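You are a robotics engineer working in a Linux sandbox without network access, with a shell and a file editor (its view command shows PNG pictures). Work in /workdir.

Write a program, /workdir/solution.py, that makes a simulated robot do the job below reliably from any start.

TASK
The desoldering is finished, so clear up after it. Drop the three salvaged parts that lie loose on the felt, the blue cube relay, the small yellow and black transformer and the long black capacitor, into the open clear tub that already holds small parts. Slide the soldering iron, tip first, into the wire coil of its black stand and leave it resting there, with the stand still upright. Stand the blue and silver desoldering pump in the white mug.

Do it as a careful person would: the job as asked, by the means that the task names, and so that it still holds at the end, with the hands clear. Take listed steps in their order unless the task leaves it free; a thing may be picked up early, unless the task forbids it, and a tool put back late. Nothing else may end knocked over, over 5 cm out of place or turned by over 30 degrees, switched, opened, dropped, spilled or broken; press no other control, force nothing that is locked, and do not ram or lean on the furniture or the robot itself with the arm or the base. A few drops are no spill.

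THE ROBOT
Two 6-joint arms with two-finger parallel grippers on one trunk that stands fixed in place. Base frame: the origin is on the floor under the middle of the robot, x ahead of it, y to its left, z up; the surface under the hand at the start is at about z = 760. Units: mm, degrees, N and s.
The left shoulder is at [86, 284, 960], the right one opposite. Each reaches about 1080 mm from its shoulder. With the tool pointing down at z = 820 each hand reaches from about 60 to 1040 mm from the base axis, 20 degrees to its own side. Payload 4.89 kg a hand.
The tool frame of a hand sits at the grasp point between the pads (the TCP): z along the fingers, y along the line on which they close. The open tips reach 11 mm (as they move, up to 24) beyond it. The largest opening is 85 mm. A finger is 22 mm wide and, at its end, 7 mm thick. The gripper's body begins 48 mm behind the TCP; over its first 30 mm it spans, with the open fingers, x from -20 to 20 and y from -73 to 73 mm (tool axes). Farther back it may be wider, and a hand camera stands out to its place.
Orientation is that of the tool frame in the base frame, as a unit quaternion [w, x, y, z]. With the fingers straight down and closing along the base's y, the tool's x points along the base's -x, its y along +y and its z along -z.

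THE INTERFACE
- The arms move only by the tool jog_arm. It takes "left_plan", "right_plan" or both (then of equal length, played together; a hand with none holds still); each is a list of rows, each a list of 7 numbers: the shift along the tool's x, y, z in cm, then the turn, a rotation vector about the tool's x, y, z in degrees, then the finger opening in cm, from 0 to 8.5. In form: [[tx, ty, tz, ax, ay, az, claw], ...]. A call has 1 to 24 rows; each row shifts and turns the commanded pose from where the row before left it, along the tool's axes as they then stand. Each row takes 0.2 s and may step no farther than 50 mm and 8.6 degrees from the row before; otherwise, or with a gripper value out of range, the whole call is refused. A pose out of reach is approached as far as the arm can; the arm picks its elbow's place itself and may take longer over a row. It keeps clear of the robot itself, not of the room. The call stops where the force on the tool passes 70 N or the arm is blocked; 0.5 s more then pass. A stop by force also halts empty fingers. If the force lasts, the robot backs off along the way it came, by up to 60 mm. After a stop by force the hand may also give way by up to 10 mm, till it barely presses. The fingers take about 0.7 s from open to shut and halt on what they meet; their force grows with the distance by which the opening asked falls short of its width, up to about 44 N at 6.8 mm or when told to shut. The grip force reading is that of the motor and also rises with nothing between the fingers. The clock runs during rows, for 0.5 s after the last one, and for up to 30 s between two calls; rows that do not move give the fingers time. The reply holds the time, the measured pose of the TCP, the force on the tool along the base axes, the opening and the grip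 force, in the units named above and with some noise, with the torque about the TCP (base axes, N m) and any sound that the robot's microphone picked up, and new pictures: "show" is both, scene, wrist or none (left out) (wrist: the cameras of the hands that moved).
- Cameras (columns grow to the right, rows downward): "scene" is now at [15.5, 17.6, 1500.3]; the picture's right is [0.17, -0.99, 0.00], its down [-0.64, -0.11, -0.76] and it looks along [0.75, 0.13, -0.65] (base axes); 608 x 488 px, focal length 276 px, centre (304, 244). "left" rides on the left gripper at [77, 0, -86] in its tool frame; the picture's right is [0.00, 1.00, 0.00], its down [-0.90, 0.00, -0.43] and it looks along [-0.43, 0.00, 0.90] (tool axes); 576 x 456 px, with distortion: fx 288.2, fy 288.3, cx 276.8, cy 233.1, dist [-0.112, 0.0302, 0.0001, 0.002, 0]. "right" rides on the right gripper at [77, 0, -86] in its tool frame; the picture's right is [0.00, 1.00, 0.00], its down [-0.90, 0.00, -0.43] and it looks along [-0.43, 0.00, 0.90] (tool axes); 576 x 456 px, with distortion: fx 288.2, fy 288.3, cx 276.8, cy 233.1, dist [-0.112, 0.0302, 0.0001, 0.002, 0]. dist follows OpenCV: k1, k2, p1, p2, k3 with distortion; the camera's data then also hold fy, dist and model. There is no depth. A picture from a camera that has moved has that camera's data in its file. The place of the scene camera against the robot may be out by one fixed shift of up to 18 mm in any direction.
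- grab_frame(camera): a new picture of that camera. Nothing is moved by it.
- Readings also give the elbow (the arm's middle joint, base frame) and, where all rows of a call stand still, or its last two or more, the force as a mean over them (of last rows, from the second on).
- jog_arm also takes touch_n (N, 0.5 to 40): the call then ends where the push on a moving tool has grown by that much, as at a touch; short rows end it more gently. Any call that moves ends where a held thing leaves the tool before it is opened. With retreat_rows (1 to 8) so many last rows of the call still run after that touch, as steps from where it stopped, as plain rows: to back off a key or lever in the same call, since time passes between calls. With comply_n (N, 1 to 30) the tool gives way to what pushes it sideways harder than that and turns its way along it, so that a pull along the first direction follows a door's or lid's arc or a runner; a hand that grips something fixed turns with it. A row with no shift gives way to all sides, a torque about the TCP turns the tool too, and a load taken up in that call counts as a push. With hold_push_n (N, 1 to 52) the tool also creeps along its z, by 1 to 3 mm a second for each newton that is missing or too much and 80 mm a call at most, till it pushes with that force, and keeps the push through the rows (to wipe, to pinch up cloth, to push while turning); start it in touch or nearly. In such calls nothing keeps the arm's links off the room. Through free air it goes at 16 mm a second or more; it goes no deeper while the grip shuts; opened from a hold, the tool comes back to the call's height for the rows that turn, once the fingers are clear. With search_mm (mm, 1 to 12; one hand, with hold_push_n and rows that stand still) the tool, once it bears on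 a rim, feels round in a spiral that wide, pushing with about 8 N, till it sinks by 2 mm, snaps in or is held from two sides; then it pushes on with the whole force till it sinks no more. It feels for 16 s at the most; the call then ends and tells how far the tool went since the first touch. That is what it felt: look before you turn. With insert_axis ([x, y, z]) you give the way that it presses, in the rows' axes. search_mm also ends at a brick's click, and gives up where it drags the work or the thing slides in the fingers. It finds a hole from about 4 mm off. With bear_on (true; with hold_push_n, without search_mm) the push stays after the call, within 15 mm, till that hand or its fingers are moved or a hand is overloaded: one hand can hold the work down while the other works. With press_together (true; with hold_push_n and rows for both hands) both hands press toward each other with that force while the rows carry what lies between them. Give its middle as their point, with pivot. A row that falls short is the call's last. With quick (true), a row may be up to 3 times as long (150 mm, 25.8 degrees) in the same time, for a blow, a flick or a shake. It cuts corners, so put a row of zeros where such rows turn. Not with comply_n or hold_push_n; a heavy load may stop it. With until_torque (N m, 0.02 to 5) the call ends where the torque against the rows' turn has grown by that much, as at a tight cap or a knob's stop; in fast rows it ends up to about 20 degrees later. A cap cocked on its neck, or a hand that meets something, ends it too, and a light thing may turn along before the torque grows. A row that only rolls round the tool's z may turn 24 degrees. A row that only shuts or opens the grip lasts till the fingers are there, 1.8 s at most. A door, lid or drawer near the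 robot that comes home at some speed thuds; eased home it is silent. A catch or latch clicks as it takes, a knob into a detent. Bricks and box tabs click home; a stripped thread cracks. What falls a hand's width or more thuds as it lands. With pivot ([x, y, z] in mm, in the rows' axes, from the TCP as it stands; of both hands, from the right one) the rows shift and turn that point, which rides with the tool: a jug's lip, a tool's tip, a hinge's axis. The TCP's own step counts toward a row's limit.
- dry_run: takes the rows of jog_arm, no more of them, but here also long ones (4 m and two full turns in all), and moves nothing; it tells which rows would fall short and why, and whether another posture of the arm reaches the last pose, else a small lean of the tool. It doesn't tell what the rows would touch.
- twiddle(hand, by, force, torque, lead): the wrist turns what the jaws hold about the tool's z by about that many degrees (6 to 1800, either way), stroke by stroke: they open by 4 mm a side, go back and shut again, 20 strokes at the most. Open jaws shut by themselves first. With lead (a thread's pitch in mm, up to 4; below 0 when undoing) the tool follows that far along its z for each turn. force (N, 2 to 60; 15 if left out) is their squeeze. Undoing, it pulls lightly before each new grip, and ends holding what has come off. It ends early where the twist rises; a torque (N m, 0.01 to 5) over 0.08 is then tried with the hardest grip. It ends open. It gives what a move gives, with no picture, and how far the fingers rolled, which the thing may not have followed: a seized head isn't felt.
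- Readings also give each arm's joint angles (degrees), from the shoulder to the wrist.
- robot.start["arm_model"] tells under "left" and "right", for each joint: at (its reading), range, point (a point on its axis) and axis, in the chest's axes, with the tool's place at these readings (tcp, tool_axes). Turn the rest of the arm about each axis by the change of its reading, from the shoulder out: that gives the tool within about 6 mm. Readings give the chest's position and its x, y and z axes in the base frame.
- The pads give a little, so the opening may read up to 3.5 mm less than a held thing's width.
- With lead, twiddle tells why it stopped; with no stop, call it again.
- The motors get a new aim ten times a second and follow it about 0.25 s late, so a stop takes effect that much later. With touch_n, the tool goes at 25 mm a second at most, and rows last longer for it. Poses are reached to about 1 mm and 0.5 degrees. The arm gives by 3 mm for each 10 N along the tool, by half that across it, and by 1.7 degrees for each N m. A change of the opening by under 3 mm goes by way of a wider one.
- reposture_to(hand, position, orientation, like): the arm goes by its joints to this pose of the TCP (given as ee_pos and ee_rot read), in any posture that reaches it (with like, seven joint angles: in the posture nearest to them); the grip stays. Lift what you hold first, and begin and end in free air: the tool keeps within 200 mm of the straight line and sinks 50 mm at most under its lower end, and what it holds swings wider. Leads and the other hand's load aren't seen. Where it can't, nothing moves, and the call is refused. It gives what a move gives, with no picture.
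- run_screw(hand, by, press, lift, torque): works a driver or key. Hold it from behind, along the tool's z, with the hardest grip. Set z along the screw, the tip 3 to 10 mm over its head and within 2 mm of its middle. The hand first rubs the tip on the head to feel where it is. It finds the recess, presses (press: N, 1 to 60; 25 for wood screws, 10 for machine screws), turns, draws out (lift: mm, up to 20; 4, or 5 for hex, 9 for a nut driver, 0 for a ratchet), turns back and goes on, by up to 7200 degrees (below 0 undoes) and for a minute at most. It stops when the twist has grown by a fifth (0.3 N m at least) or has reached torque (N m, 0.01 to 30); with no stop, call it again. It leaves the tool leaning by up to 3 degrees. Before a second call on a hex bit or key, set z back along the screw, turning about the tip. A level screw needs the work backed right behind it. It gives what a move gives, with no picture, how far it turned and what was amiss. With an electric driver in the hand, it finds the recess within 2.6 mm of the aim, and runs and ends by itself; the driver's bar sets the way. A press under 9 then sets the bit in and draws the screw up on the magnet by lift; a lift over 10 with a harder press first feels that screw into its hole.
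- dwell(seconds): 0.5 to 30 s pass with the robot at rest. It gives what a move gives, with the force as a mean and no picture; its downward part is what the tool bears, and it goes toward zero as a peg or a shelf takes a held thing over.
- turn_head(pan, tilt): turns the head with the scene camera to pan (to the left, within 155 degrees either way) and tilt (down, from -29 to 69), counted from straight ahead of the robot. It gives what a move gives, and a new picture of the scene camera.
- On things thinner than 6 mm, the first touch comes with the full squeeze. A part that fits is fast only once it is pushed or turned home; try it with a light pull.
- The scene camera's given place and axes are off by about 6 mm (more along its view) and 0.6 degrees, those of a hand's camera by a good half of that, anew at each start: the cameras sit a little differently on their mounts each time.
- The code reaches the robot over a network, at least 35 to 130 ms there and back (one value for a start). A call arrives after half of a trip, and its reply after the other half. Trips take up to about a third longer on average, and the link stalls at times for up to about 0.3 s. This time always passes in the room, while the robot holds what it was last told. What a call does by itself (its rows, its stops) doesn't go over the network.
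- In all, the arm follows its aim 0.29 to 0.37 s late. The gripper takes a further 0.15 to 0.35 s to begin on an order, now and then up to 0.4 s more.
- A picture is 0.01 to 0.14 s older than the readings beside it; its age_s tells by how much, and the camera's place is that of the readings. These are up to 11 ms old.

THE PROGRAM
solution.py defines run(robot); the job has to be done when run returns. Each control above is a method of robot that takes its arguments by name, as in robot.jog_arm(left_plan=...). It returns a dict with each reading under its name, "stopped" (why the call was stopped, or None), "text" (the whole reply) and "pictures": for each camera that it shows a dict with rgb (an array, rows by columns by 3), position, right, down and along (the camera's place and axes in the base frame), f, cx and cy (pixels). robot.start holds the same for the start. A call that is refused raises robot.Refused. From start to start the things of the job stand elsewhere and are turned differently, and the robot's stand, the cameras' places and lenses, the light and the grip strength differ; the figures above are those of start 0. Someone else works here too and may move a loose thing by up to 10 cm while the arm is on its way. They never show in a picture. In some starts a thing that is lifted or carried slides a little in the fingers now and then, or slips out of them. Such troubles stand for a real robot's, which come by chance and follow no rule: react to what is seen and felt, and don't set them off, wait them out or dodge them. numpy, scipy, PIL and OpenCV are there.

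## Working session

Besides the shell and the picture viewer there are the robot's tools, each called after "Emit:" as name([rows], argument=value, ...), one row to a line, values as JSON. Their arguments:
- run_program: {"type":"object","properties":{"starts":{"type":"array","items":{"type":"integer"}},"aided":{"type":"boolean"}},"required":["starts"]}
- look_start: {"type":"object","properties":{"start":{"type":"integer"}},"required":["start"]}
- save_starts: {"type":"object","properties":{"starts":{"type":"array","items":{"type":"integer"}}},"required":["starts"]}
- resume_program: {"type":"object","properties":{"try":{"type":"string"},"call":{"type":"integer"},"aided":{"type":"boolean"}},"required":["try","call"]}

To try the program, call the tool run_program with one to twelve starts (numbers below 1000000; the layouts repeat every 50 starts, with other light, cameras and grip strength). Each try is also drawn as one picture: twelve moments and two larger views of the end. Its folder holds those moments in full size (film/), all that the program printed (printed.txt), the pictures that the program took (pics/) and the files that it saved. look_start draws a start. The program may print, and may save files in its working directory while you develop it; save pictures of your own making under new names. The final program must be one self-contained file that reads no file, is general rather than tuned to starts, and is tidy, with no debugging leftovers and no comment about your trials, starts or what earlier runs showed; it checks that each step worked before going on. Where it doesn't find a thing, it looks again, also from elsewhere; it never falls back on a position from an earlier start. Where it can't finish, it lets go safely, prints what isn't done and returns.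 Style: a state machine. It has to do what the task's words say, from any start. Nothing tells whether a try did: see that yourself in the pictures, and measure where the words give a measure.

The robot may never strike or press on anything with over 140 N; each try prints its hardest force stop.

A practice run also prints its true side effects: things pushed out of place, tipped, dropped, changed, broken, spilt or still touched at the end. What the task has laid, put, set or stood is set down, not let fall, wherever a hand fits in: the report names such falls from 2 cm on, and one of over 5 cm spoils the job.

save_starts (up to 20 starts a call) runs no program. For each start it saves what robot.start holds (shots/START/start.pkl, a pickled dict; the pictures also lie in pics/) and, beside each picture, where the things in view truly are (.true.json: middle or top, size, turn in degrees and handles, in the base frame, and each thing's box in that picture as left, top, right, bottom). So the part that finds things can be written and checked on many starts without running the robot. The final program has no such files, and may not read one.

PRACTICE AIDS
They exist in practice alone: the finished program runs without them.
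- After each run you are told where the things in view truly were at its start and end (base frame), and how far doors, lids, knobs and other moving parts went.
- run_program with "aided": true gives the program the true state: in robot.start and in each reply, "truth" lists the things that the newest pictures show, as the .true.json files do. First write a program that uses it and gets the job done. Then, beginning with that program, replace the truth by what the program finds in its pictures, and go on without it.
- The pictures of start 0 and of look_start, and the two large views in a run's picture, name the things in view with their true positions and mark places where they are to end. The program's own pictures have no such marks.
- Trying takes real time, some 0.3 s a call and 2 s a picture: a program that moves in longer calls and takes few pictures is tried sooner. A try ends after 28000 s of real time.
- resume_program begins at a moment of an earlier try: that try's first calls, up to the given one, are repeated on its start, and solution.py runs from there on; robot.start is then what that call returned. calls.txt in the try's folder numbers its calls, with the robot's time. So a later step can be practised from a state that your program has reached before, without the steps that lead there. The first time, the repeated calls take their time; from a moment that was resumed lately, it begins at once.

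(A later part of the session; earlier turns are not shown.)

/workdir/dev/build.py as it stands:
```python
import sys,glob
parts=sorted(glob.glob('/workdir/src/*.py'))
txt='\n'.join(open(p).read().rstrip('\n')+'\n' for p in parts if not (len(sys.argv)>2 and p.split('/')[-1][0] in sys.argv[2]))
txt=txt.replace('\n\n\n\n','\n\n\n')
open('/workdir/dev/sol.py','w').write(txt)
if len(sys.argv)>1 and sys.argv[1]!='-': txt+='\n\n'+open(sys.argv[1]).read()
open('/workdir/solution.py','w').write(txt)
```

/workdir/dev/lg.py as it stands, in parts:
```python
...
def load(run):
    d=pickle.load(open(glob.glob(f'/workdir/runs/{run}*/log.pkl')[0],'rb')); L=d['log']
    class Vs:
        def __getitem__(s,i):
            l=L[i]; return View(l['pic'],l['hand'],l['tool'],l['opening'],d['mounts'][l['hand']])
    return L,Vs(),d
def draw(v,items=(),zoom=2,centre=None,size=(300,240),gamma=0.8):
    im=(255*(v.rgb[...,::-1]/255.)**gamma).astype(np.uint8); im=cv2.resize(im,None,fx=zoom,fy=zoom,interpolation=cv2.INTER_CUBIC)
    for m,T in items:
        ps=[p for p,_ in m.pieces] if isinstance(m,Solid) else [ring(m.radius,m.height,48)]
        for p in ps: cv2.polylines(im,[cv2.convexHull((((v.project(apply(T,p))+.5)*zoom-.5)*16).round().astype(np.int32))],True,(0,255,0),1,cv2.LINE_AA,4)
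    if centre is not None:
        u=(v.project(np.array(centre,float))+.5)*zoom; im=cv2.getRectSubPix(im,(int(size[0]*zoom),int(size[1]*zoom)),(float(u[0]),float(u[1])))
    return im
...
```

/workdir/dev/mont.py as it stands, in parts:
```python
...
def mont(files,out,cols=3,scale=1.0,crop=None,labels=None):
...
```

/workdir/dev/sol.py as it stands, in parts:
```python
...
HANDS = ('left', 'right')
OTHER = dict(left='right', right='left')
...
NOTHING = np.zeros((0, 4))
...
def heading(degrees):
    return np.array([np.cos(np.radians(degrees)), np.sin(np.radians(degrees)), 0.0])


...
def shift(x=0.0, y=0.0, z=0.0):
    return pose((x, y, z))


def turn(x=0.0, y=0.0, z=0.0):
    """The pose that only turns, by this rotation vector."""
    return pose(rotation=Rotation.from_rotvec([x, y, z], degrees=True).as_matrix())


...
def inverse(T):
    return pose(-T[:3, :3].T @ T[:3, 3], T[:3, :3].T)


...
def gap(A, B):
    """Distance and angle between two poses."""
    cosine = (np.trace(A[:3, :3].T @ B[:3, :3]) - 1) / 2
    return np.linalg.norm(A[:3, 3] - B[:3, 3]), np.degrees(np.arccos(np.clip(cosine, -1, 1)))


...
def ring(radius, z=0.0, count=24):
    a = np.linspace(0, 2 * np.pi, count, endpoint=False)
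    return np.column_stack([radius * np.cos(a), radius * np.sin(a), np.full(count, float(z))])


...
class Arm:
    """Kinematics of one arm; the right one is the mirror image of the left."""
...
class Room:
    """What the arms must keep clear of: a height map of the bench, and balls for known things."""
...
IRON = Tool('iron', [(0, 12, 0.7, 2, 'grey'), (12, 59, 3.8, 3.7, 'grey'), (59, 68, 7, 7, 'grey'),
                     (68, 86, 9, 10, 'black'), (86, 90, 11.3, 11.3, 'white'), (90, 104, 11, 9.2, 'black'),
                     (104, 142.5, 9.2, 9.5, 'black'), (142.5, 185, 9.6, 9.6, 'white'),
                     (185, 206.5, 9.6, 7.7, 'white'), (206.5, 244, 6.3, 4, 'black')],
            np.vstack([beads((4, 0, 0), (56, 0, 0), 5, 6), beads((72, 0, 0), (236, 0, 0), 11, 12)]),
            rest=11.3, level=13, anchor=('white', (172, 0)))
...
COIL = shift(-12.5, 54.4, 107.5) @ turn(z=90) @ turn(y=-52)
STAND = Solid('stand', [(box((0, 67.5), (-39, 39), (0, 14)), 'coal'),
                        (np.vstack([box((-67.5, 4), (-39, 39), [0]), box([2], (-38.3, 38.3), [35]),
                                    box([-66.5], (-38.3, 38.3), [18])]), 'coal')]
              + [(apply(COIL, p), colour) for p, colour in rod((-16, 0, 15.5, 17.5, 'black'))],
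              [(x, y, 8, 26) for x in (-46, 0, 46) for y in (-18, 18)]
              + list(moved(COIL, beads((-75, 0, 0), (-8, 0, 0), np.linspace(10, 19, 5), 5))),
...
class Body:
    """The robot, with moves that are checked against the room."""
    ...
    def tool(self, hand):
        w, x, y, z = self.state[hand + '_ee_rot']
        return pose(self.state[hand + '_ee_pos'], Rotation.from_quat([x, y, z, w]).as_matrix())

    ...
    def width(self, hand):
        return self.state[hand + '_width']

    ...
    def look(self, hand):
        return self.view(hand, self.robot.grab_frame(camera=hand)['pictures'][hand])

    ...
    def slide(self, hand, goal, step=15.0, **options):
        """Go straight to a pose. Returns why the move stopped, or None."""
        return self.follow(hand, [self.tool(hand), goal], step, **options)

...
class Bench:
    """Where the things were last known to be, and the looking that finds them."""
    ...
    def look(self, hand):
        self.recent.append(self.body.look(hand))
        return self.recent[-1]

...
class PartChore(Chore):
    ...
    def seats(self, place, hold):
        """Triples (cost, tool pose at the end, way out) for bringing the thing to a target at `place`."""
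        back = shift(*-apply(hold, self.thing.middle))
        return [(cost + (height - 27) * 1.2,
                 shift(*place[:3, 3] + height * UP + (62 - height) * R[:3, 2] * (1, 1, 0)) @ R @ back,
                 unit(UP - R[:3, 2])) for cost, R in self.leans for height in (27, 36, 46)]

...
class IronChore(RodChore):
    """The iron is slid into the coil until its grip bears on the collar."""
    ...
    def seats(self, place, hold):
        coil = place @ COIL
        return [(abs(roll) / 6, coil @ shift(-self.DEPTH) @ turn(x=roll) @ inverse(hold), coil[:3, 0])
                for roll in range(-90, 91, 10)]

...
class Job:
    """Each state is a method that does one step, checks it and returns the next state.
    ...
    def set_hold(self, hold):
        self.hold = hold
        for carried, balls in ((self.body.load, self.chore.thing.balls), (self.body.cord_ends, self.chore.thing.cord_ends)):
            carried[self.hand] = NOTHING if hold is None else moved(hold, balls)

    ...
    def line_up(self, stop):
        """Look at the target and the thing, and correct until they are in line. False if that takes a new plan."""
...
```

```bash
cd /workdir && cat dev/xb.py dev/x.sh dev/trace.py dev/tr.sh dev/sh.py; ls dev; ls runs | tail -20; ls runs/028_start19; sed -n 138,152p runs/028_start19/calls.txt | cut -c1-220
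```

```text
import pickle,sys
np.set_printoptions(precision=2,suppress=True,linewidth=200)
_F=open('trace.txt','w')
def P(*a): print(*a,file=_F,flush=True)
def body(robot,run):
    d=pickle.load(open(f'/workdir/runs/{run}/log.pkl','rb'))
    b=Body.__new__(Body); b.robot=robot; b.state=robot.start; b.arms={h:Arm(h) for h in HANDS}
    b.claw={h:(0 if b.width(h)<24 else b.width(h)) for h in HANDS}; b.load={h:NOTHING for h in HANDS}; b.reserved={h:[] for h in HANDS}; b.mounts=d['mounts']; b.room=Room()
    return b,d
def tru(b,h,tag=''):
    o=b.robot.grab_frame(camera=h); T={t['name']:t for t in o['truth']}; s=T.get('soldering iron stand'); i=T.get('soldering iron')
    P(tag,'stand',s and (s['centre'],s['tilt']),'iron',i and (i['centre'],i['yaw'],i['tilt'])); return T
def ft(b,h,t=6,tag=''):
    b.state=b.robot.dwell(seconds=t); F=np.array(b.state.get(h+'_mean force',[9,9,9])); P(tag,'F',np.array(b.state[h+'_contact_force']),'mean',F,'M',np.array(b.state[h+'_ft_torque'])); return F
def wrench(b,h,n=20,t=1.0):
    F=[];M=[]
    for _ in range(n):
        b.state=b.robot.dwell(seconds=t); F.append(b.state[h+'_mean force']); M.append(b.state[h+'_ft_torque'])
    return np.mean(F,0),np.mean(M,0)
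def tru(b,h,tag=''):
    o=b.robot.grab_frame(camera=h); T={t['name']:t for t in o['truth']}; s=T.get('soldering iron stand'); i=T.get('soldering iron')
    P(tag,'stand',s and (s['centre'],s['tilt']),'iron',i and (i['centre'],i['yaw'],i['tilt'],i['foot_top_z'])); return T
#!/bin/bash
# x.sh file : build experiment
cd /workdir; cat dev/xb.py $1 > dev/_x.py; python dev/build.py dev/_x.py
# ---- dev tracing
import pickle, time, sys, functools
sys.path.insert(0,'/workdir/dev')
np.set_printoptions(precision=1,suppress=True,linewidth=200)
_LOG=[]; _JOG=[]; _F=open('trace.txt','w'); _T={}; _t0=time.time(); _J={}
def _p(*a): print(f'[{time.time()-_t0:4.0f}|{_J["job"].body.state["time_s"]:5.1f}|c{_J.get("n",0)}]',*a,file=_F,flush=True)
_NAMES={'relay':'blue relay','transformer':'small yellow transformer','capacitor':'long black capacitor','iron':'soldering iron','pump':'blue desoldering pump','stand':'soldering iron stand','tub':'clear parts tub','mug':'mug'}
def _err(m,T):
    t=_T.get(_NAMES[m.name])
    if t is None or T is None or 'centre' not in t: return ''
    c=np.array(t['centre']); y=t['yaw']
    if m is MUG: c=c-19*heading(y)
    if m is STAND: c=c-13.5*heading(y+90)
    if m is CAPACITOR: y+=90
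    mid={'iron':(120.5,0,0),'pump':(104,0,0)}.get(m.name,(0,0,0)); sym=getattr(m,'symmetry',1e-6)
    return 'err',np.r_[(apply(T,mid)-c)[:3 if m.name in('iron','pump') else 2],(yaw_of(T)-y+sym/2)%sym-sym/2],'tilt',t.get('tilt')
class _R:
    def __init__(s,r): s.r=r; s.start=r.start; s.Refused=r.Refused
    def __getattr__(s,n):
        def call(**k):
            _J['n']=_J.get('n',0)+1
            o=getattr(s.r,n)(**k)
            for t in o.get('truth') or []: _T[t['name']]=t
            if n=='grab_frame':
                b=_J['job'].body; h=k['camera']
                _LOG.append(dict(tag=_J.get('state'),hand=h,pic=o['pictures'][h],tool=b.tool(h),opening=b.width(h),truth=o.get('truth'),mount=b.mounts[h],call=_J['n'],hold=_J['job'].hold,chore=_J['job'].chore and _J['job'].chore.thing.name,holder=_J['job'].hand))
            if n=='jog_arm':
                h='left' if 'left_plan' in k else 'right'; f=np.array(o[h+'_contact_force'])
                _JOG.append(dict(call=_J['n'],hand=h,rows=k[h+'_plan'],pos=o[h+'_ee_pos'],q=o[h+'_joint angles'],f=f,w=o[h+'_width'],stopped=o['stopped'],text=o['text']))
                snd=[l[-70:] for l in o['text'].split('\n') if 'sound' in l.lower() or 'heard' in l.lower() or 'out of reach' in l]
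                if o['stopped'] or np.abs(f).max()>3.5 or snd or 'touch_n' in k: _p('  jog',h,np.array(o[h+'_ee_pos']),'F',f,'w',o[h+'_width'],(o['stopped'] or '')[:110],*snd)
            return o
        return call
def _wrap(cls,name,fmt):
    f=getattr(cls,name)
    @functools.wraps(f)
    def g(s,*a,**k):
        o=f(s,*a,**k); t=fmt(s,o,*a,**k)
        if t: _p('  '+name,*t)
        return o
    setattr(cls,name,g)
for _c in (Solid,Vessel):
    _wrap(_c,'find',lambda s,o,*a,**k:(s.name,f'{o[0]:.2f}',None if o[1] is None else np.r_[o[1][:2,3],yaw_of(o[1])],*_err(s,o[1])))
_wrap(Solid,'track',lambda s,o,*a,**k:(s.name,f'{o[0]:.2f}',*_err(s,o[1])))
_note=Bench.note
def _n2(s,m,T):
    if m in s.places and m in (TUB,MUG,STAND) and gap(s.places[m],T)[0]>6: _p('  MOVED',m.name,T[:2,3]-s.places[m][:2,3],*_err(m,T))
    return _note(s,m,T)
Bench.note=_n2
_wrap(Job,'carry',lambda s,o:('seat',s.seat[:3,3],'z',s.seat[:3,2]*10))
_wrap(Body,'set_claw',lambda s,o,h,w:(h,round(w),'->',s.width(h)) if w==0 else None)
_wrap(Body,'gaze',lambda s,o,h,p,*a,**k:(h,o,o and (s.tool(h)@s.mounts[h])[:3,3]-p))
_wrap(Job,'best_grip',lambda s,o:(o[0],o[1][:3,3],'yaw',round(yaw_of(o[1])),'pitch',round(np.degrees(np.arcsin(o[1][2,0]))),'roll',round(np.degrees(np.arcsin(o[1][2,1])))))
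_wrap(Job,'measure_hold',lambda s,o,*a:('tip',s.hold[:3,3],'axis',np.degrees(np.arcsin(s.hold[2:3,0])),*_err(s.chore.thing,s.body.tool(s.hand)@s.hold)))
_wrap(Job,'feel_in',lambda s,o,*a:(bool(o),round(dot(s.body.tool(s.hand)[:3,3]-s.seat[:3,3],s.way_out),1)))
_wrap(Job,'resting',lambda s,o,*a:(o,))
_wrap(Tool,'fit_free',lambda s,o,V,T,*a:(s.name,f'{s.quality(V,o,False):.2f}','moved',np.array(gap(o,T)),'elev',round(np.degrees(np.arcsin(o[2,0]))),*_err(s,o)))
_lower=Job.lower
def _l(s):
    if s.chore.thing is IRON:
        o=s.robot.dwell(seconds=10); _p('  cord F(side,back,up)',np.round(100*np.array(o[s.hand+'_mean force'])@s.bench.places[STAND][:3,:3]))
    return _lower(s)
_l.__name__='lower'; Job.lower=_l
def _state(name):
    f=getattr(Job,name)
    @functools.wraps(f)
    def g(s):
        _J['state']=name; _p(name.upper(),s.chore.thing.name if s.chore else '')
        try: return f(s)
        except Exception as e: _p('!!',repr(e)); raise
    setattr(Job,name,g)
for _n in 'begin overlook approach grasp carry align lower release verify recover relocate set_down inspect finish'.split():
    if hasattr(Job,_n): _state(_n)
def run(robot):
    job=_J['job']=Job(_R(robot))
    try:
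        exec(open('/workdir/dev/hook.py').read(),globals(),dict(job=job)); job.run()
    finally:
        _p('END'); pickle.dump(dict(log=_LOG,jog=_JOG,mounts=job.body.mounts,height=getattr(job.body.room,'height',None)),open('log.pkl','wb'))
#!/bin/bash
# tr.sh run from-pattern nlines
f=/workdir/runs/$1/trace.txt
n=$(grep -n -m1 -- "$2" $f | cut -d: -f1)
tail -n +$n $f | head -n $3 | sed -e 's/stopped in row \([0-9]*\) ([a-z]* hand): the force on the tool changed.*/TOUCH \1/' -e 's/^\[ *[0-9]*| *\([0-9]*\)\.[0-9]|\(c[0-9]*\)\]/\2/' -e 's/  */ /g' | cut -c1-140
from lg import *
# sh.py run call call ... [run call ...] : montage of logged views
ims=[];lab=[]
for a in sys.argv[1:]:
    if 'start' in a: L,V,d=load(a); I={l['call']:i for i,l in enumerate(L)}; r=a
    else: ims.append(cv2.resize(draw(V[I[int(a)]],zoom=1),None,fx=.75,fy=.75,interpolation=cv2.INTER_AREA)); lab.append(r[-7:]+' c'+a)
mont(ims,'../view/a.png',3,labels=lab)
__pycache__
_x.py
build.py
cam.py
ed.py
hm.py
hook.py
kin.py
lg.py
m0.pkl
m1.pkl
m6.pkl
mont.py
mv.py
pd.py
plan.py
rows.npy
rows0.npy
rows1.npy
rows6.npy
sh.py
sol.py
survey_run.py
t1.py
t10.py
t11.py
t12.py
t13.py
t14.py
t15.py
t16.py
t17.py
t18.py
t19.py
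t2.py
t20.py
t21.py
t22.py
t23.py
t24.py
t25.py
t3.py
t4.py
t5.py
t6.py
t7.py
t8.py
t9.py
tab.py
tr.sh
trace.py
x.sh
x1.py
x2.py
x3.py
x4.py
xb.py
025_start0
025_start13
025_start3
025_start8
026_start12
026_start18
026_start20
026_start28
026_start29
026_start8
027_start12
027_start14
027_start19
027_start28
028_start10
028_start14
028_start19
028_start5
028_start7
028_start9
calls.txt
film
film.png
log.pkl
pics
printed.txt
solution.py
trace.txt
138 325.4 s grab_frame
139 334.7 s jog_arm
140 345.3 s dwell
141 348.8 s jog_arm
142 348.8 s grab_frame
143 348.9 s grab_frame
144 351.6 s jog_arm
145 352.7 s jog_arm
146 355.7 s jog_arm
147 357.2 s jog_arm
148 358.9 s jog_arm
149 361.0 s jog_arm
150 361.1 s grab_frame
151 361.2 s grab_frame
152 368.2 s jog_arm
```

```bash
cd /workdir && cat dev/x4.py; cat dev/lg.py; dev/tr.sh 028_start19 "ALIGN iron" 30; cd dev && python - <<'E'
from lg import *
import cv2
ims=[]
for run,calls in (('028_start19',(142,143,150,151)),):
    L,V,d=load(run); I={l['call']:i for i,l in enumerate(L)}
    for c in calls:
        print(c, L[I[c]]['hand'])
E
```

```text
def run(robot):
    b,d=body(robot,'017_start2'); h='right'
    S=shift(*(np.array([700,-42,760.])-13.5*heading(-27)))@turn(z=-117); C=S@COIL; R=C[:3,:3]
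    edge=apply(S,(0,39,0)); ax=-S[:3,0]; back=S[:3,1]
    def rep(tag,n=8):
        F,M=wrench(b,h,n); m=dot(M+np.cross((b.tool(h)[:3,3]-edge)/1000,F),ax)
        P(tag,'F(coil)',F@R,'M',round(dot(M,ax),3),'about edge',round(m,3)); tru(b,'left','   ')
    C=C@shift(4,-1.6,-7.2)   # nut on the bottom, in this replay's numbers
    b.slide(h,shift(*R@(1,0,1.5))@b.tool(h),4)
    rep('start',25)
    T0=b.tool(h)
    for a in (2,4,5,6,7,8,9):
        b.slide(h,C@turn(y=a)@inverse(C)@T0,4); rep(a)
    b.set_claw(h,26); T=tru(b,'left','open')
    P('bias',wrench(b,h,25))
    if T['soldering iron stand']['tilt']>5: return
    E=S@shift(0,39,0)
    for a in (3,5,7,9):
        b.set_claw(h,0); T1=b.tool(h); b.slide(h,E@turn(x=-a)@inverse(E)@T1,4); rep(f'tilt{a}',12)
        b.set_claw(h,26); T=tru(b,'left','open'); 
        if T['soldering iron stand']['tilt']>15: return
        b.slide(h,T1,4)
from sol import *
import pickle,sys,glob; from mont import mont
np.set_printoptions(precision=1,suppress=True,linewidth=200)
def load(run):
    d=pickle.load(open(glob.glob(f'/workdir/runs/{run}*/log.pkl')[0],'rb')); L=d['log']
    class Vs:
        def __getitem__(s,i):
            l=L[i]; return View(l['pic'],l['hand'],l['tool'],l['opening'],d['mounts'][l['hand']])
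    return L,Vs(),d
def draw(v,items=(),zoom=2,centre=None,size=(300,240),gamma=0.8):
    im=(255*(v.rgb[...,::-1]/255.)**gamma).astype(np.uint8); im=cv2.resize(im,None,fx=zoom,fy=zoom,interpolation=cv2.INTER_CUBIC)
    for m,T in items:
        ps=[p for p,_ in m.pieces] if isinstance(m,Solid) else [ring(m.radius,m.height,48)]
        for p in ps: cv2.polylines(im,[cv2.convexHull((((v.project(apply(T,p))+.5)*zoom-.5)*16).round().astype(np.int32))],True,(0,255,0),1,cv2.LINE_AA,4)
    if centre is not None:
        u=(v.project(np.array(centre,float))+.5)*zoom; im=cv2.getRectSubPix(im,(int(size[0]*zoom),int(size[1]*zoom)),(float(u[0]),float(u[1])))
    return im
def idx(L): return [(i,l['call'],l['tag'],l['chore'],l['hand']) for i,l in enumerate(L)]
c132 ALIGN iron
c136 gaze left True [-171.4 -115.5 167.8]
c138 measure_hold tip [ 98.2 0. 109.9] axis [-41.8] err [-1.1 0.4 0. 1.2] tilt 52
c138 track stand 0.84 err [ 0.3 1.2 -0.9] tilt 0
c139 LOWER iron
c140 cord F(side,back,up) [ 22. -12. -95.]
c141 jog right [833.8 -25.1 958.5] F [-0.2 0.1 -0.2] w 18.1 
c143 measure_hold tip [ 98.8 0. 109.9] axis [-41.5] err [-0.7 0.2 0.6 1. ] tilt 52
c143 track stand 0.87 err [ 0.1 0. -0.4] tilt 0
c145 jog right [829. -22.8 952.2] F [-0.3 -0.7 -1. ] w 18.1 
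c146 jog right [821.4 -18.1 940.5] F [ 1.5 -0.6 0.2] w 18.1 TOUCH 12
c146 feel_in True 0.5
c146 RELEASE iron
c149 VERIFY iron
c151 track stand 0.82 err [ 0.6 0. -0.4] tilt 0
c151 fit_free iron 0.86 moved [17.3 3.5] elev 51 err [-1. 1.2 1. -1.6] tilt 52
c151 resting True
c151 OVERLOOK pump
c151 best_grip left [662. 118.6 788.5] yaw 178 pitch 30 roll 0
c155 gaze left True [-14.5 -29.4 329.9]
c156 find mug 0.00 None
c156 find mug 0.00 None
c156 find tub 0.00 None
c156 find tub 0.00 None
c156 track stand 0.79 err [ 3.5 -2.3 -0.1] tilt 0
c156 APPROACH pump
c156 best_grip left [662. 118.6 788.5] yaw 178 pitch 30 roll 0
c160 find mug 0.00 None
c160 find mug 0.00 None
c160 find tub 0.00 None
142 right
143 left
150 right
151 left
```

```bash
cd /workdir/dev && python - <<'E'
from lg import *
import cv2
ims=[];lab=[]
for run,calls in (('028_start19',(143,151)),('028_start14',None),('028_start9',None)):
    L,V,d=load(run); I={l['call']:i for i,l in enumerate(L)}
    if calls is None:
        calls=[l['call'] for l in L if l['tag']=='verify' and l['chore']=='iron' and l['hand']!=l['holder']][:1]
    for c in calls:
        l=L[I[c]]; t={x['name']:x for x in l['truth']}['soldering iron stand']
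        S=shift(*(np.array([*t['centre'][:2],760.])-13.5*heading(t['yaw']+90)))@turn(z=t['yaw'])
        ims.append(draw(V[I[c]],zoom=3,centre=(S@COIL)[:3,3],size=(200,160))); lab.append(f'{run} {c}')
mont(ims,'../view/a.png',2,labels=lab)
E
```

```text
(no output)
```

View /workdir/view/a.png

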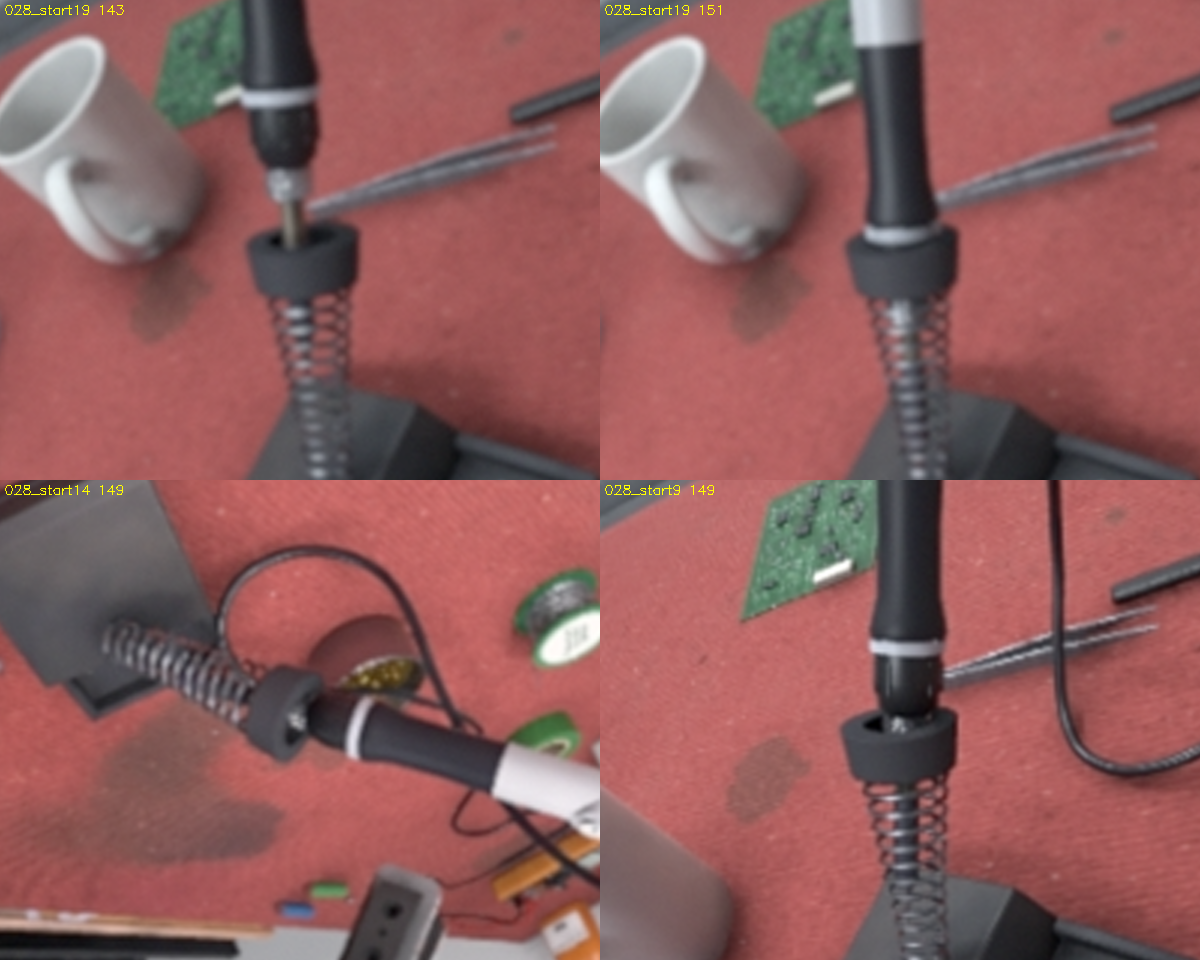

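```bash
cd /workdir && cat > dev/xb.py <<'E'
import pickle,sys
np.set_printoptions(precision=2,suppress=True,linewidth=200)
_F=open('trace.txt','w')
def P(*a): print(*a,file=_F,flush=True)
def body(robot,run):
    d=pickle.load(open(f'/workdir/runs/{run}/log.pkl','rb'))
    b=Body.__new__(Body); b.robot=robot; b.state=robot.start; b.arms={h:Arm(h) for h in HANDS}
    b.claw={h:(0 if b.width(h)<24 else b.width(h)) for h in HANDS}; b.load={h:NOTHING for h in HANDS}; b.reserved={h:[] for h in HANDS}; b.mounts=d['mounts']; b.room=Room()
    b.cord_ends={h:NOTHING for h in HANDS}; b.came={h:[] for h in HANDS}
    return b,d
def stand_of(truth):
    t={x['name']:x for x in truth}['soldering iron stand']
    return shift(*(np.array([*t['centre'][:2],760.])-13.5*heading(t['yaw']+90)))@turn(z=t['yaw'])
def iron_job(robot,run):
    """a Job in the iron's 'lower' state, from the log of a run"""
    b,d=body(robot,run); j=Job.__new__(Job); j.robot=robot; j.body=b; j.bench=Bench(b)
    ls=[l for l in d['log'] if l['tag']=='lower' and l['chore']=='iron']; l=ls[-1]
    j.chore=IronChore(); j.hand=l['holder']; j.watchers=[j.hand,OTHER[j.hand]]; j.set_hold(l['hold'])
    S=stand_of([x for l in ls for x in l['truth']]); j.bench.places[STAND]=S; j.bench.sure.add(STAND); b.room.put=lambda *a:None
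    _,j.seat,j.way_out=min(j.chore.seats(S,j.hold),key=lambda s:gap(s[1],b.tool(j.hand))[1])
    return j
def ft(b,h,t=6):
    b.state=b.robot.dwell(seconds=t); return np.array(b.state.get(h+'_mean force',[9,9,9]))
def tru(b,h,tag=''):
    o=b.robot.grab_frame(camera=h); T={t['name']:t for t in o['truth']}; s=T.get('soldering iron stand'); i=T.get('soldering iron')
    P(tag,'stand',s and (s['centre'],s['yaw'],s['tilt']),'iron',i and (i['centre'],i['yaw'],i['tilt'])); return T
E
cat > dev/x5.py <<'E'
def run(robot):
    j=iron_job(robot,'028_start14'); b=j.body; h=j.hand
    for _ in range(2): P('line',j.line_up(24)); 
    tru(b,OTHER[h]); C=j.bench.places[STAND]@COIL; R=C[:3,:3]; seat=j.seat
    def at(d,u,v): return shift(*R@(68-d,u,v))@seat
    def where(): 
        p=(b.tool(h)[:3,3]-seat[:3,3])@R; return np.array([68-p[0],p[1],p[2]])
    b.slide(h,at(54,0,0),4); F0=ft(b,h,10); P('F0',F0@R)
    b.slide(h,at(64,0,0),4)
    pts=[(0,0)]+[tuple(p[:2]) for p in ring(1,count=6)]+[tuple(p[:2]) for p in ring(2,count=12)]
    for u,v in pts:
        b.slide(h,at(65,u,v),4); w0=where(); F1=ft(b,h,3)
        met=b.slide(h,at(78,u,v),0.75,touch_n=1.5); w=where(); F=ft(b,h,3)
        P(f'{u:5.1f} {v:5.1f}','before',w0,(F1-F0)@R,'met' if met else 'FREE',w,'F',(F-F0)@R)
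        b.slide(h,at(65,u,v),4)
    tru(b,OTHER[h])
E
dev/x.sh dev/x5.py; dev/tr.sh 028_start14 "LOWER iron" 12
```

```text
c137 LOWER iron
c138 cord F(side,back,up) [ 2. -0. -83.]
c139 jog right [776.8 -70.6 945.3] F [ 0.6 -0.4 -0.8] w 18.4 
c141 measure_hold tip [-132.1 0. 15.1] axis [0.6] err [-0.8 -0.3 -1.9 0.5] tilt 52
c141 track stand 0.79 err [-0.8 -3.4 0.6] tilt 0
c143 jog right [771.8 -68.3 938.9] F [0.5 0.6 0.1] w 18.4 
c144 jog right [763.7 -64.3 926.5] F [-0.8 1. 0.7] w 18.4 TOUCH 13
c144 feel_in True -1.3
c144 RELEASE iron
c147 VERIFY iron
c149 track stand 0.85 err [-1.4 -2.7 1.7] tilt 0
c149 fit_free iron 0.84 moved [5.5 1.8] elev 44 err [-0.8 0.7 -2.7 0.3] tilt 43
```

Emit:
resume_program(try="028_start14", call=139, aided=true)

```text
start 14: the program ran to its end; ended at 559 s after 104 calls; force stops 0; side effects: stand was pushed out of place; iron is still touched; picture: runs/029_start14/film.png
truly, at the start (base frame, mm): small yellow transformer middle [570.0, 180.0, 768.0], turned -90.0 degrees; clear parts tub middle [663.0, 298.0, 788.0], turned 93.0 degrees; blue relay middle [507.0, 28.0, 767.0], turned -28.0 degrees; long black capacitor middle [470.0, 170.0, 766.0], turned -90.0 degrees; soldering iron middle [523.0, -374.0, 771.0], turned -180.0 degrees; iron stand coil top [696.0, -27.0, 803.0], turned -117.0 degrees; blue desoldering pump middle [529.0, 71.0, 770.0], turned -1.0 degrees; mug middle [867.0, 138.0, 807.0], turned 129.0 degrees; soldering iron stand middle [699.0, -42.0, 818.0], turned -117.0 degrees; brass wool middle [715.0, -200.0, 781.0], slid to -0.0 (shut 0.0, open 14.0); soldering iron cord middle [544.0, -331.0, 771.0]; black speaker cabinet middle [611.0, 527.0, 945.0], turned -90.0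 degrees; brass wool tip cleaner middle [715.0, -200.0, 775.0], turned -90.0 degrees; rosin lump middle [568.0, 300.0, 764.0], turned -90.0 degrees; desoldering pump release button middle [524.0, 71.0, 784.0], slid to -0.0 (shut 0.0, open 3.0); black capacitor middle [648.0, 274.0, 770.0], turned -142.0 degrees
truly, at the end (base frame, mm): clear parts tub middle [664.0, 298.0, 788.0], turned 93.0 degrees; long black capacitor middle [470.0, 170.0, 766.0], turned -90.0 degrees; soldering iron middle [764.0, -64.0, 920.0], turned -27.0 degrees; iron stand coil top [631.0, 14.0, 803.0], turned -122.0 degrees; blue desoldering pump middle [520.0, 76.0, 770.0], turned 10.0 degrees; mug middle [867.0, 138.0, 807.0], turned 129.0 degrees; soldering iron stand middle [633.0, -2.0, 818.0], turned -122.0 degrees; soldering iron heat dial middle [805.0, -85.0, 956.0], turned to 150.0 degrees (shut 0.0, open 250.0); tweezers leg middle [852.0, -37.0, 764.0], turned to -0.0 degrees (shut 0.0, open 5.0); steel tweezers middle [858.0, -45.0, 764.0], turned -90.0 degrees; brass wool middle [715.0, -200.0, 781.0], slid to -0.0 (shut 0.0, open 14.0); brass wool tip cleaner middle [715.0, -200.0, 775.0], turned -90.0 degrees; black flux brush middle [881.0, -172.0, 764.0], turned -87.0 degrees; soldering iron cord middle [719.0, -299.0, 819.0]; lid middle [835.0, 280.0, 812.0], turned -90.0 degrees; solder wire reel middle [802.0, -313.0, 774.0], turned -110.0 degrees
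truly, parts that move: brass wool slides from 0 (shut) to 14 (open) mm: -0 at the start, -0 to -0 on the way, -0 at the end; desoldering pump release button slides from 0 (shut) to 3 (open) mm: -0 at the start, -0 to -0 on the way, -0 at the end; soldering iron heat dial turns from 0 (shut) to 250 (open) degrees: 150 at the start, 150 to 150 on the way, 150 at the end; desoldering pump plunger slides from 0 (shut) to 48 (open) mm: 45 at the start, 45 to 45 on the way, 45 at the end; tweezers leg turns from 0 (shut) to 5 (open) degrees: -0 at the start, -0 to -0 on the way, -0 at the end; left bench drawer slides from 0 (shut) to 320 (open) mm: 92 at the start, 92 to 92 on the way, 92 at the end
```

```bash
cd /workdir && cat runs/029_start14/trace.txt
```

```text
line False
line False
 stand ([696.0, -41.0, 818.0], -117.0, 0) iron ([795.0, -87.0, 956.0], -27.0, 52)
F0 [ 6.58 -0.09  0.19]
  0.0   0.0 before [65.69 -0.29  0.55] [-1.93  0.1  -0.34] met [67.2   0.12 -1.08] F [-7.08  0.39 -0.45]
  1.0   0.0 before [64.45  0.8  -0.06] [-7.16  0.02 -0.75] met [67.53  0.29  0.48] F [-6.96  0.09 -0.65]
  0.5   0.9 before [65.31  0.7   1.2 ] [-7.12  0.23 -0.74] met [67.63  0.01  1.09] F [-6.75  0.07 -0.59]
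 -0.5   0.9 before [64.77 -0.91  0.02] [-7.16  0.13 -0.68] met [68.12 -1.51  0.58] F [-7.2   0.16 -0.54]
 -1.0   0.0 before [64.42 -1.61 -0.74] [-6.85  0.61 -0.49] met [66.95 -1.81 -0.27] F [-7.03  0.31 -0.57]
 -0.5  -0.9 before [64.87 -0.82 -0.  ] [-7.15  0.21 -0.63] met [67.85 -0.15 -0.9 ] F [-7.1   0.15 -0.55]
  0.5  -0.9 before [64.66  1.3  -1.74] [-7.28 -0.04 -0.56] met [68.01  1.37 -1.19] F [-6.64  0.08 -0.56]
  2.0   0.0 before [64.86  1.82  0.14] [-7.1  -0.01 -0.78] met [73.75  3.57  0.31] F [-6.91  0.54  0.09]
  1.7   1.0 before [64.26  1.69  0.67] [-7.09  0.19 -0.8 ] met [72.95  2.    0.92] F [-6.72  0.17 -0.34]
  1.0   1.7 before [64.52  0.96  1.99] [-7.04  0.07 -0.65] met [73.95  0.47  1.71] F [-7.07  0.2  -0.78]
  0.0   2.0 before [65.58 -0.2   1.55] [-7.07  0.09 -0.66] met [69.16 -0.85  1.75] F [-6.52  0.41 -0.52]
 -1.0   1.7 before [65.73 -0.92  2.39] [-7.25  0.04 -0.56] met [72.99 -0.82  1.77] F [-7.    0.29 -0.62]
 -1.7   1.0 before [65.39 -1.63  0.49] [-7.12  0.05 -0.74] met [68.25 -2.4   0.75] F [-7.03  0.24 -0.73]
 -2.0   0.0 before [64.22 -1.93 -0.35] [-7.17  0.14 -0.68] met [68.49 -2.13  0.73] F [-6.78  0.24 -0.6 ]
 -1.7  -1.0 before [65.13 -1.49 -0.49] [-7.12  0.06 -0.63] met [68.25 -1.14 -0.72] F [-6.7  -0.02 -0.75]
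 -1.0  -1.7 before [64.93 -1.52 -2.21] [-7.06  0.28 -0.65] met [68.44 -0.82 -1.94] F [-7.03  0.03 -0.57]
 -0.0  -2.0 before [64.54 -0.18 -1.89] [-7.13  0.01 -0.67] met [68.24 -0.82 -2.35] F [-6.9   0.2  -0.62]
  1.0  -1.7 before [64.94  1.43 -2.02] [-6.98  0.12 -0.66] met [68.64  1.55 -1.84] F [-6.69  0.13 -0.6 ]
  1.7  -1.0 before [65.11  1.74 -0.68] [-7.15  0.05 -0.59] met [71.36  1.8  -0.96] F [-6.55  0.33  0.22]
 stand ([633.0, -2.0, 818.0], -122.0, 0) iron ([764.0, -64.0, 920.0], -27.0, 28)
```

```bash
cd /workdir && python - <<'E'
s=open('dev/trace.py').read()
s=s.replace("""dict(job=job)); job.run()
    finally:""","""None); job.run()
    except _Stop: pass
    finally:""").replace("exec(open('/workdir/dev/hook.py').read(),globals(),None)","globals()['job']=job; exec(open('/workdir/dev/hook.py').read(),globals())").replace("def run(robot):","class _Stop(Exception): pass\ndef run(robot):")
open('dev/trace.py','w').write(s)
E
tail -8 dev/trace.py
cat > dev/hook.py <<'E'
job.chores=[c for c in job.chores if c.thing is IRON]; job.chore=job.chores[0]
_X=open('x.txt','w'); np.set_printoptions(precision=2)
def P(*a): print(*a,file=_X,flush=True)
def ft(j,t=3):
    j.body.state=j.robot.dwell(seconds=t); return np.array(j.body.state[j.hand+'_mean force'])
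def tru(j,tag=''):
    j.body.look(OTHER[j.hand]); s=_T['soldering iron stand']; i=_T['soldering iron']; P(tag,'stand',s['centre'],s['yaw'],s['tilt'],'iron',i['centre'],i['yaw'],i['tilt'])
def exp(j,_):
    b=j.body; h=j.hand; C=j.bench.places[STAND]@COIL; R=C[:3,:3]; seat=j.seat
    def at(d,u,v): return shift(*R@(68-d,u,v))@seat
    def where():
        p=(inverse(C)@b.tool(h)@j.hold@shift(68))[:3,3]; return np.array([68-p[0],p[1],p[2]])
    tru(j); b.slide(h,at(54,0,0),4); F0=ft(j,10); P('F0',F0@R)
    pts=[(0,0)]+[tuple(p[:2]) for p in ring(1,count=6)]+[tuple(p[:2]) for p in ring(2,count=12)]
    for u,v in pts:
        b.slide(h,at(64,u,v),4); w0=where(); F1=ft(j)
        met=b.slide(h,at(78,u,v),0.75,touch_n=1.5); w=where(); F=ft(j)
        P(f'{u:4.1f} {v:4.1f}','before',w0[1:],(F1-F0)@R,'met' if met else 'FREE',w,'F',(F-F0)@R)
        b.slide(h,shift(*R[:,0]*(w[0]-64))@b.tool(h),4)
    tru(j); raise _Stop
Job.feel_in=exp
E
python dev/build.py dev/trace.py
```

```text
class _Stop(Exception): pass
def run(robot):
    job=_J['job']=Job(_R(robot))
    try:
        globals()['job']=job; exec(open('/workdir/dev/hook.py').read(),globals()); job.run()
    except _Stop: pass
    finally:
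        _p('END'); pickle.dump(dict(log=_LOG,jog=_JOG,mounts=job.body.mounts,height=getattr(job.body.room,'height',None)),open('log.pkl','wb'))
```

Emit:
run_program(starts=[4,11], aided=true)

```text
start 4: the program ran to its end; ended at 417 s after 167 calls; force stops 0; side effects: iron is still touched; picture: runs/030_start4/film.png
truly, at the start (base frame, mm): small yellow transformer middle [620.0, 180.0, 768.0], turned -90.0 degrees; clear parts tub middle [775.0, 142.0, 788.0], turned 27.0 degrees; blue relay middle [530.0, 19.0, 767.0], turned 138.0 degrees; long black capacitor middle [520.0, 170.0, 766.0], turned -90.0 degrees; soldering iron middle [662.0, -315.0, 771.0], turned -90.0 degrees; iron stand coil top [746.0, -27.0, 803.0], turned -117.0 degrees; blue desoldering pump middle [579.0, 71.0, 770.0], turned -1.0 degrees; mug middle [940.0, 136.0, 807.0], turned 84.0 degrees; soldering iron stand middle [749.0, -42.0, 818.0], turned -117.0 degrees; black speaker cabinet middle [661.0, 527.0, 945.0], turned -90.0 degrees; rosin lump middle [618.0, 300.0, 764.0], turned -90.0 degrees; soldering iron heat dial middle [662.0, -372.0, 780.0], turned to 150.0 degrees (shut 0.0, open 250.0); black capacitor middle [747.0, 146.0, 770.0], turned 152.0 degrees; lid middle [885.0, 280.0, 812.0], turned -90.0 degrees; dark green capacitor middle [788.0, 170.0, 770.0], turned 27.0 degrees; dark purple capacitor middle [773.0, 150.0, 770.0], turned 76.0 degrees
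truly, at the end (base frame, mm): clear parts tub middle [775.0, 142.0, 788.0], turned 27.0 degrees; blue relay middle [530.0, 19.0, 767.0], turned 138.0 degrees; long black capacitor middle [520.0, 170.0, 766.0], turned -90.0 degrees; soldering iron middle [824.0, -64.0, 912.0], turned -28.0 degrees; iron stand coil top [746.0, -26.0, 803.0], turned -117.0 degrees; blue desoldering pump middle [579.0, 71.0, 770.0], turned -1.0 degrees; mug middle [940.0, 136.0, 807.0], turned 84.0 degrees; soldering iron stand middle [750.0, -41.0, 818.0], turned -117.0 degrees; soldering iron heat dial middle [848.0, -77.0, 963.0], turned to 150.0 degrees (shut 0.0, open 250.0); tweezers leg middle [902.0, -37.0, 764.0], turned to -0.0 degrees (shut 0.0, open 5.0); steel tweezers middle [908.0, -45.0, 764.0], turned -90.0 degrees; solder slug middle [654.0, 6.0, 761.0], turned -10.0 degrees; solder slug middle [630.0, 5.0, 761.0], turned -2.0 degrees; brass wool middle [765.0, -200.0, 781.0], slid to -0.0 (shut 0.0, open 14.0); brass wool tip cleaner middle [765.0, -200.0, 775.0], turned -90.0 degrees; desoldering pump plunger middle [615.0, 70.0, 774.0], slid to 45.0 (shut 0.0, open 48.0)
truly, parts that move: soldering iron heat dial turns from 0 (shut) to 250 (open) degrees: 150 at the start, 150 to 150 on the way, 150 at the end; brass wool slides from 0 (shut) to 14 (open) mm: -0 at the start, -0 to -0 on the way, -0 at the end; desoldering pump release button slides from 0 (shut) to 3 (open) mm: -0 at the start, -0 to -0 on the way, -0 at the end; desoldering pump plunger slides from 0 (shut) to 48 (open) mm: 45 at the start, 45 to 45 on the way, 45 at the end; left bench drawer slides from 0 (shut) to 320 (open) mm: 92 at the start, 92 to 92 on the way, 92 at the end; tweezers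 leg turns from 0 (shut) to 5 (open) degrees: -0 at the start, -0 to -0 on the way, -0 at the end

start 11: the program ran to its end; ended at 426 s after 164 calls; force stops 0; side effects: iron is still touched; picture: runs/030_start11/film.png
truly, at the start (base frame, mm): small yellow transformer middle [620.0, 180.0, 768.0], turned -90.0 degrees; clear parts tub middle [710.0, 255.0, 788.0], turned -66.0 degrees; blue relay middle [467.0, 196.0, 767.0], turned -76.0 degrees; long black capacitor middle [520.0, 170.0, 766.0], turned -90.0 degrees; soldering iron middle [506.0, -267.0, 771.0], turned -69.0 degrees; iron stand coil top [746.0, -27.0, 803.0], turned -117.0 degrees; blue desoldering pump middle [579.0, 71.0, 770.0], turned -1.0 degrees; mug middle [899.0, 128.0, 807.0], turned 44.0 degrees; soldering iron stand middle [749.0, -42.0, 818.0], turned -117.0 degrees; black speaker cabinet middle [661.0, 528.0, 945.0], turned -90.0 degrees; soldering iron heat dial middle [527.0, -320.0, 780.0], turned to 150.0 degrees (shut 0.0, open 250.0); desoldering pump release button middle [574.0, 71.0, 784.0], slid to -0.0 (shut 0.0, open 3.0); rosin lump middle [618.0, 300.0, 764.0], turned -90.0 degrees; desoldering pump plunger middle [615.0, 70.0, 774.0], slid to 45.0 (shut 0.0, open 48.0); brass wool middle [765.0, -200.0, 781.0], slid to -0.0 (shut 0.0, open 14.0); brass wool tip cleaner middle [765.0, -200.0, 775.0], turned -90.0 degrees
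truly, at the end (base frame, mm): small yellow transformer middle [620.0, 180.0, 768.0], turned -90.0 degrees; clear parts tub middle [710.0, 255.0, 788.0], turned -66.0 degrees; blue relay middle [467.0, 196.0, 767.0], turned -76.0 degrees; long black capacitor middle [520.0, 170.0, 766.0], turned -90.0 degrees; soldering iron middle [824.0, -64.0, 912.0], turned -28.0 degrees; iron stand coil top [745.0, -26.0, 803.0], turned -117.0 degrees; blue desoldering pump middle [579.0, 71.0, 770.0], turned -1.0 degrees; mug middle [899.0, 128.0, 807.0], turned 44.0 degrees; soldering iron stand middle [748.0, -41.0, 818.0], turned -117.0 degrees; soldering iron heat dial middle [848.0, -77.0, 964.0], turned to 150.0 degrees (shut 0.0, open 250.0); tweezers leg middle [902.0, -36.0, 764.0], turned to -0.0 degrees (shut 0.0, open 5.0); steel tweezers middle [908.0, -45.0, 764.0], turned -90.0 degrees; solder slug middle [654.0, 6.0, 761.0], turned -10.0 degrees; solder slug middle [630.0, 5.0, 761.0], turned -2.0 degrees; brass wool middle [765.0, -200.0, 781.0], slid to -0.0 (shut 0.0, open 14.0); brass wool tip cleaner middle [765.0, -200.0, 775.0], turned -90.0 degrees
truly, parts that move: soldering iron heat dial turns from 0 (shut) to 250 (open) degrees: 150 at the start, 150 to 150 on the way, 150 at the end; desoldering pump release button slides from 0 (shut) to 3 (open) mm: -0 at the start, -0 to -0 on the way, -0 at the end; desoldering pump plunger slides from 0 (shut) to 48 (open) mm: 45 at the start, 45 to 45 on the way, 45 at the end; brass wool slides from 0 (shut) to 14 (open) mm: -0 at the start, -0 to -0 on the way, -0 at the end; tweezers leg turns from 0 (shut) to 5 (open) degrees: -0 at the start, -0 to -0 on the way, -0 at the end; left bench drawer slides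 from 0 (shut) to 320 (open) mm: 92 at the start, 92 to 92 on the way, 92 at the end
```

```bash
cd /workdir && for s in 4 11; do cat runs/030_start$s/x.txt; done
```

```text
 stand [749.0, -42.0, 818.0] -117.0 0 iron [834.0, -72.0, 927.0] -28.0 53
F0 [-0.62 -0.03 -0.53]
 0.0  0.0 before [0.05 0.9 ] [ 0.04 -0.03 -0.04] met [67.7   0.28  0.49] F [0.88 0.1  0.07]
 1.0  0.0 before [ 0.68 -0.15] [ 0.17 -0.18  0.47] met [67.82  0.51  0.08] F [ 1.69 -0.26  0.1 ]
 0.5  0.9 before [0.47 0.6 ] [-0.07 -0.11  0.09] met [67.65  0.12  0.02] F [0.75 0.25 0.32]
-0.5  0.9 before [-0.06  0.23] [ 0.08 -0.13  0.09] met [67.73  0.09  0.97] F [0.43 0.09 0.26]
-1.0  0.0 before [-2.24 -0.5 ] [ 0.01  0.14 -0.08] met [68.08 -1.26 -0.13] F [0.1  0.14 0.1 ]
-0.5 -0.9 before [-0.44 -0.55] [ 0.03 -0.02  0.2 ] met [67.93 -0.85 -0.62] F [ 0.37 -0.03  1.48]
 0.5 -0.9 before [-0.15 -0.94] [ 0.09 -0.02  0.4 ] met [67.57  0.28 -0.94] F [ 0.5  -0.22  0.15]
 2.0  0.0 before [1.77 1.04] [-0.05  0.12  0.11] met [67.68  1.68  0.7 ] F [0.78 0.02 0.35]
 1.7  1.0 before [1.47 0.57] [-0.04  0.08  0.1 ] met [67.92  2.4   1.26] F [0.31 0.12 0.2 ]
 1.0  1.7 before [1.77 1.89] [-0.03  0.13  0.1 ] met [67.81  1.31  2.58] F [1.   0.01 0.38]
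 0.0  2.0 before [0.12 1.84] [0.07 0.01 0.12] met [67.9   0.42  1.53] F [0.64 0.01 0.22]
-1.0  1.7 before [-0.67  0.89] [0.14 0.18 0.05] met [68.   -0.58  1.22] F [1.06 0.08 0.05]
-1.7  1.0 before [-1.83  0.86] [-0.    0.04 -0.19] met [68.1  -2.71  2.39] F [0.6  0.05 0.21]
-2.0  0.0 before [-1.61  1.24] [-0.06  0.1   0.11] met [68.32 -1.84 -0.15] F [ 1.   -0.12  0.  ]
-1.7 -1.0 before [-2.06 -0.67] [0.31 0.45 0.73] met [68.06 -1.54 -0.39] F [0.88 0.29 0.94]
-1.0 -1.7 before [-1.18 -1.55] [0.24 0.57 1.29] met [68.02 -1.28 -1.  ] F [0.81 0.26 0.44]
-0.0 -2.0 before [ 0.01 -1.61] [0.09 0.02 0.13] met [64.72  0.78 -1.57] F [ 0.02 -0.43  0.67]
 1.0 -1.7 before [ 0.75 -1.38] [-0.07 -0.41  1.29] met [67.96  0.21 -1.39] F [ 0.96 -0.04  0.45]
 1.7 -1.0 before [ 1.21 -1.48] [ 0.08 -0.23  0.61] met [68.    1.35 -1.32] F [ 0.87 -0.19  0.59]
 stand [750.0, -41.0, 818.0] -117.0 0 iron [824.0, -64.0, 912.0] -28.0 53
 stand [749.0, -42.0, 818.0] -117.0 0 iron [833.0, -71.0, 929.0] -28.0 53
F0 [-0.68 -0.03 -0.52]
 0.0  0.0 before [1.03 0.63] [-0.01 -0.13  0.03] met [68.27  0.41 -0.1 ] F [ 0.09 -0.11 -0.03]
 1.0  0.0 before [ 1.71 -0.5 ] [-0.06 -0.35  0.06] met [68.46  1.42 -0.58] F [ 1.02 -0.03  0.24]
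 0.5  0.9 before [0.63 1.19] [-0.04 -0.06  0.01] met [68.42  1.19  1.76] F [ 0.05 -0.05 -0.06]
-0.5  0.9 before [-0.69  1.09] [-0.07 -0.04 -0.17] met [68.44 -0.53  0.62] F [ 0.49  0.2  -0.1 ]
-1.0  0.0 before [-0.94  0.06] [-0.18 -0.12 -0.02] met [68.58 -0.67 -0.23] F [0.66 0.01 0.15]
-0.5 -0.9 before [ 0.29 -1.39] [ 0.07 -0.14 -0.19] met [69.02 -0.13 -0.51] F [0.68 0.05 0.2 ]
 0.5 -0.9 before [ 0.5  -1.17] [ 0.05 -0.16  0.  ] met [68.85  0.45 -0.42] F [1.02 0.12 0.24]
 2.0  0.0 before [ 1.46 -0.78] [-0.06 -0.2  -0.25] met [68.88  1.41 -0.1 ] F [0.72 0.01 0.23]
 1.7  1.0 before [1.37 0.27] [ 0.04 -0.03 -0.16] met [68.85  1.87  1.81] F [ 1.05 -0.05  0.2 ]
 1.0  1.7 before [-0.04  1.81] [-0.1  -0.1  -0.06] met [68.79  1.07  0.98] F [ 1.85 -0.12 -0.14]
 0.0  2.0 before [-0.14  2.19] [ 0.01 -0.18 -0.05] met [68.88 -0.59  2.01] F [ 0.79 -0.08  0.28]
-1.0  1.7 before [-0.57  1.84] [-0.03 -0.17  0.04] met [68.98 -0.77  1.82] F [ 0.96 -0.17  0.17]
-1.7  1.0 before [-0.66  1.44] [-0.   -0.17  0.08] met [69.02 -0.74  1.  ] F [1.04 0.03 0.28]
-2.0  0.0 before [-2.34 -0.1 ] [ 0.07 -0.   -0.1 ] met [69.09 -2.28  0.29] F [ 1.07 -0.07 -0.01]
-1.7 -1.0 before [-0.92 -1.37] [ 0.07 -0.08  0.06] met [66.47 -1.12 -1.47] F [-0.21  0.16  0.69]
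-1.0 -1.7 before [-0.77 -2.27] [ 0.16 -0.14  0.26] met [69.11 -1.33 -1.2 ] F [0.59 0.09 0.12]
-0.0 -2.0 before [-0.28 -1.15] [ 0.04 -0.02 -0.15] met [68.27  0.13 -1.8 ] F [ 0.04 -0.43  1.35]
 1.0 -1.7 before [ 1.3  -1.46] [ 0.01 -0.22 -0.05] met [68.89  1.82 -1.25] F [ 0.55 -0.28  0.54]
 1.7 -1.0 before [ 1.99 -0.23] [ 0.   -0.25 -0.16] met [68.89  1.68 -1.35] F [ 0.93 -0.31  0.29]
 stand [748.0, -41.0, 818.0] -117.0 0 iron [824.0, -64.0, 912.0] -28.0 52
```

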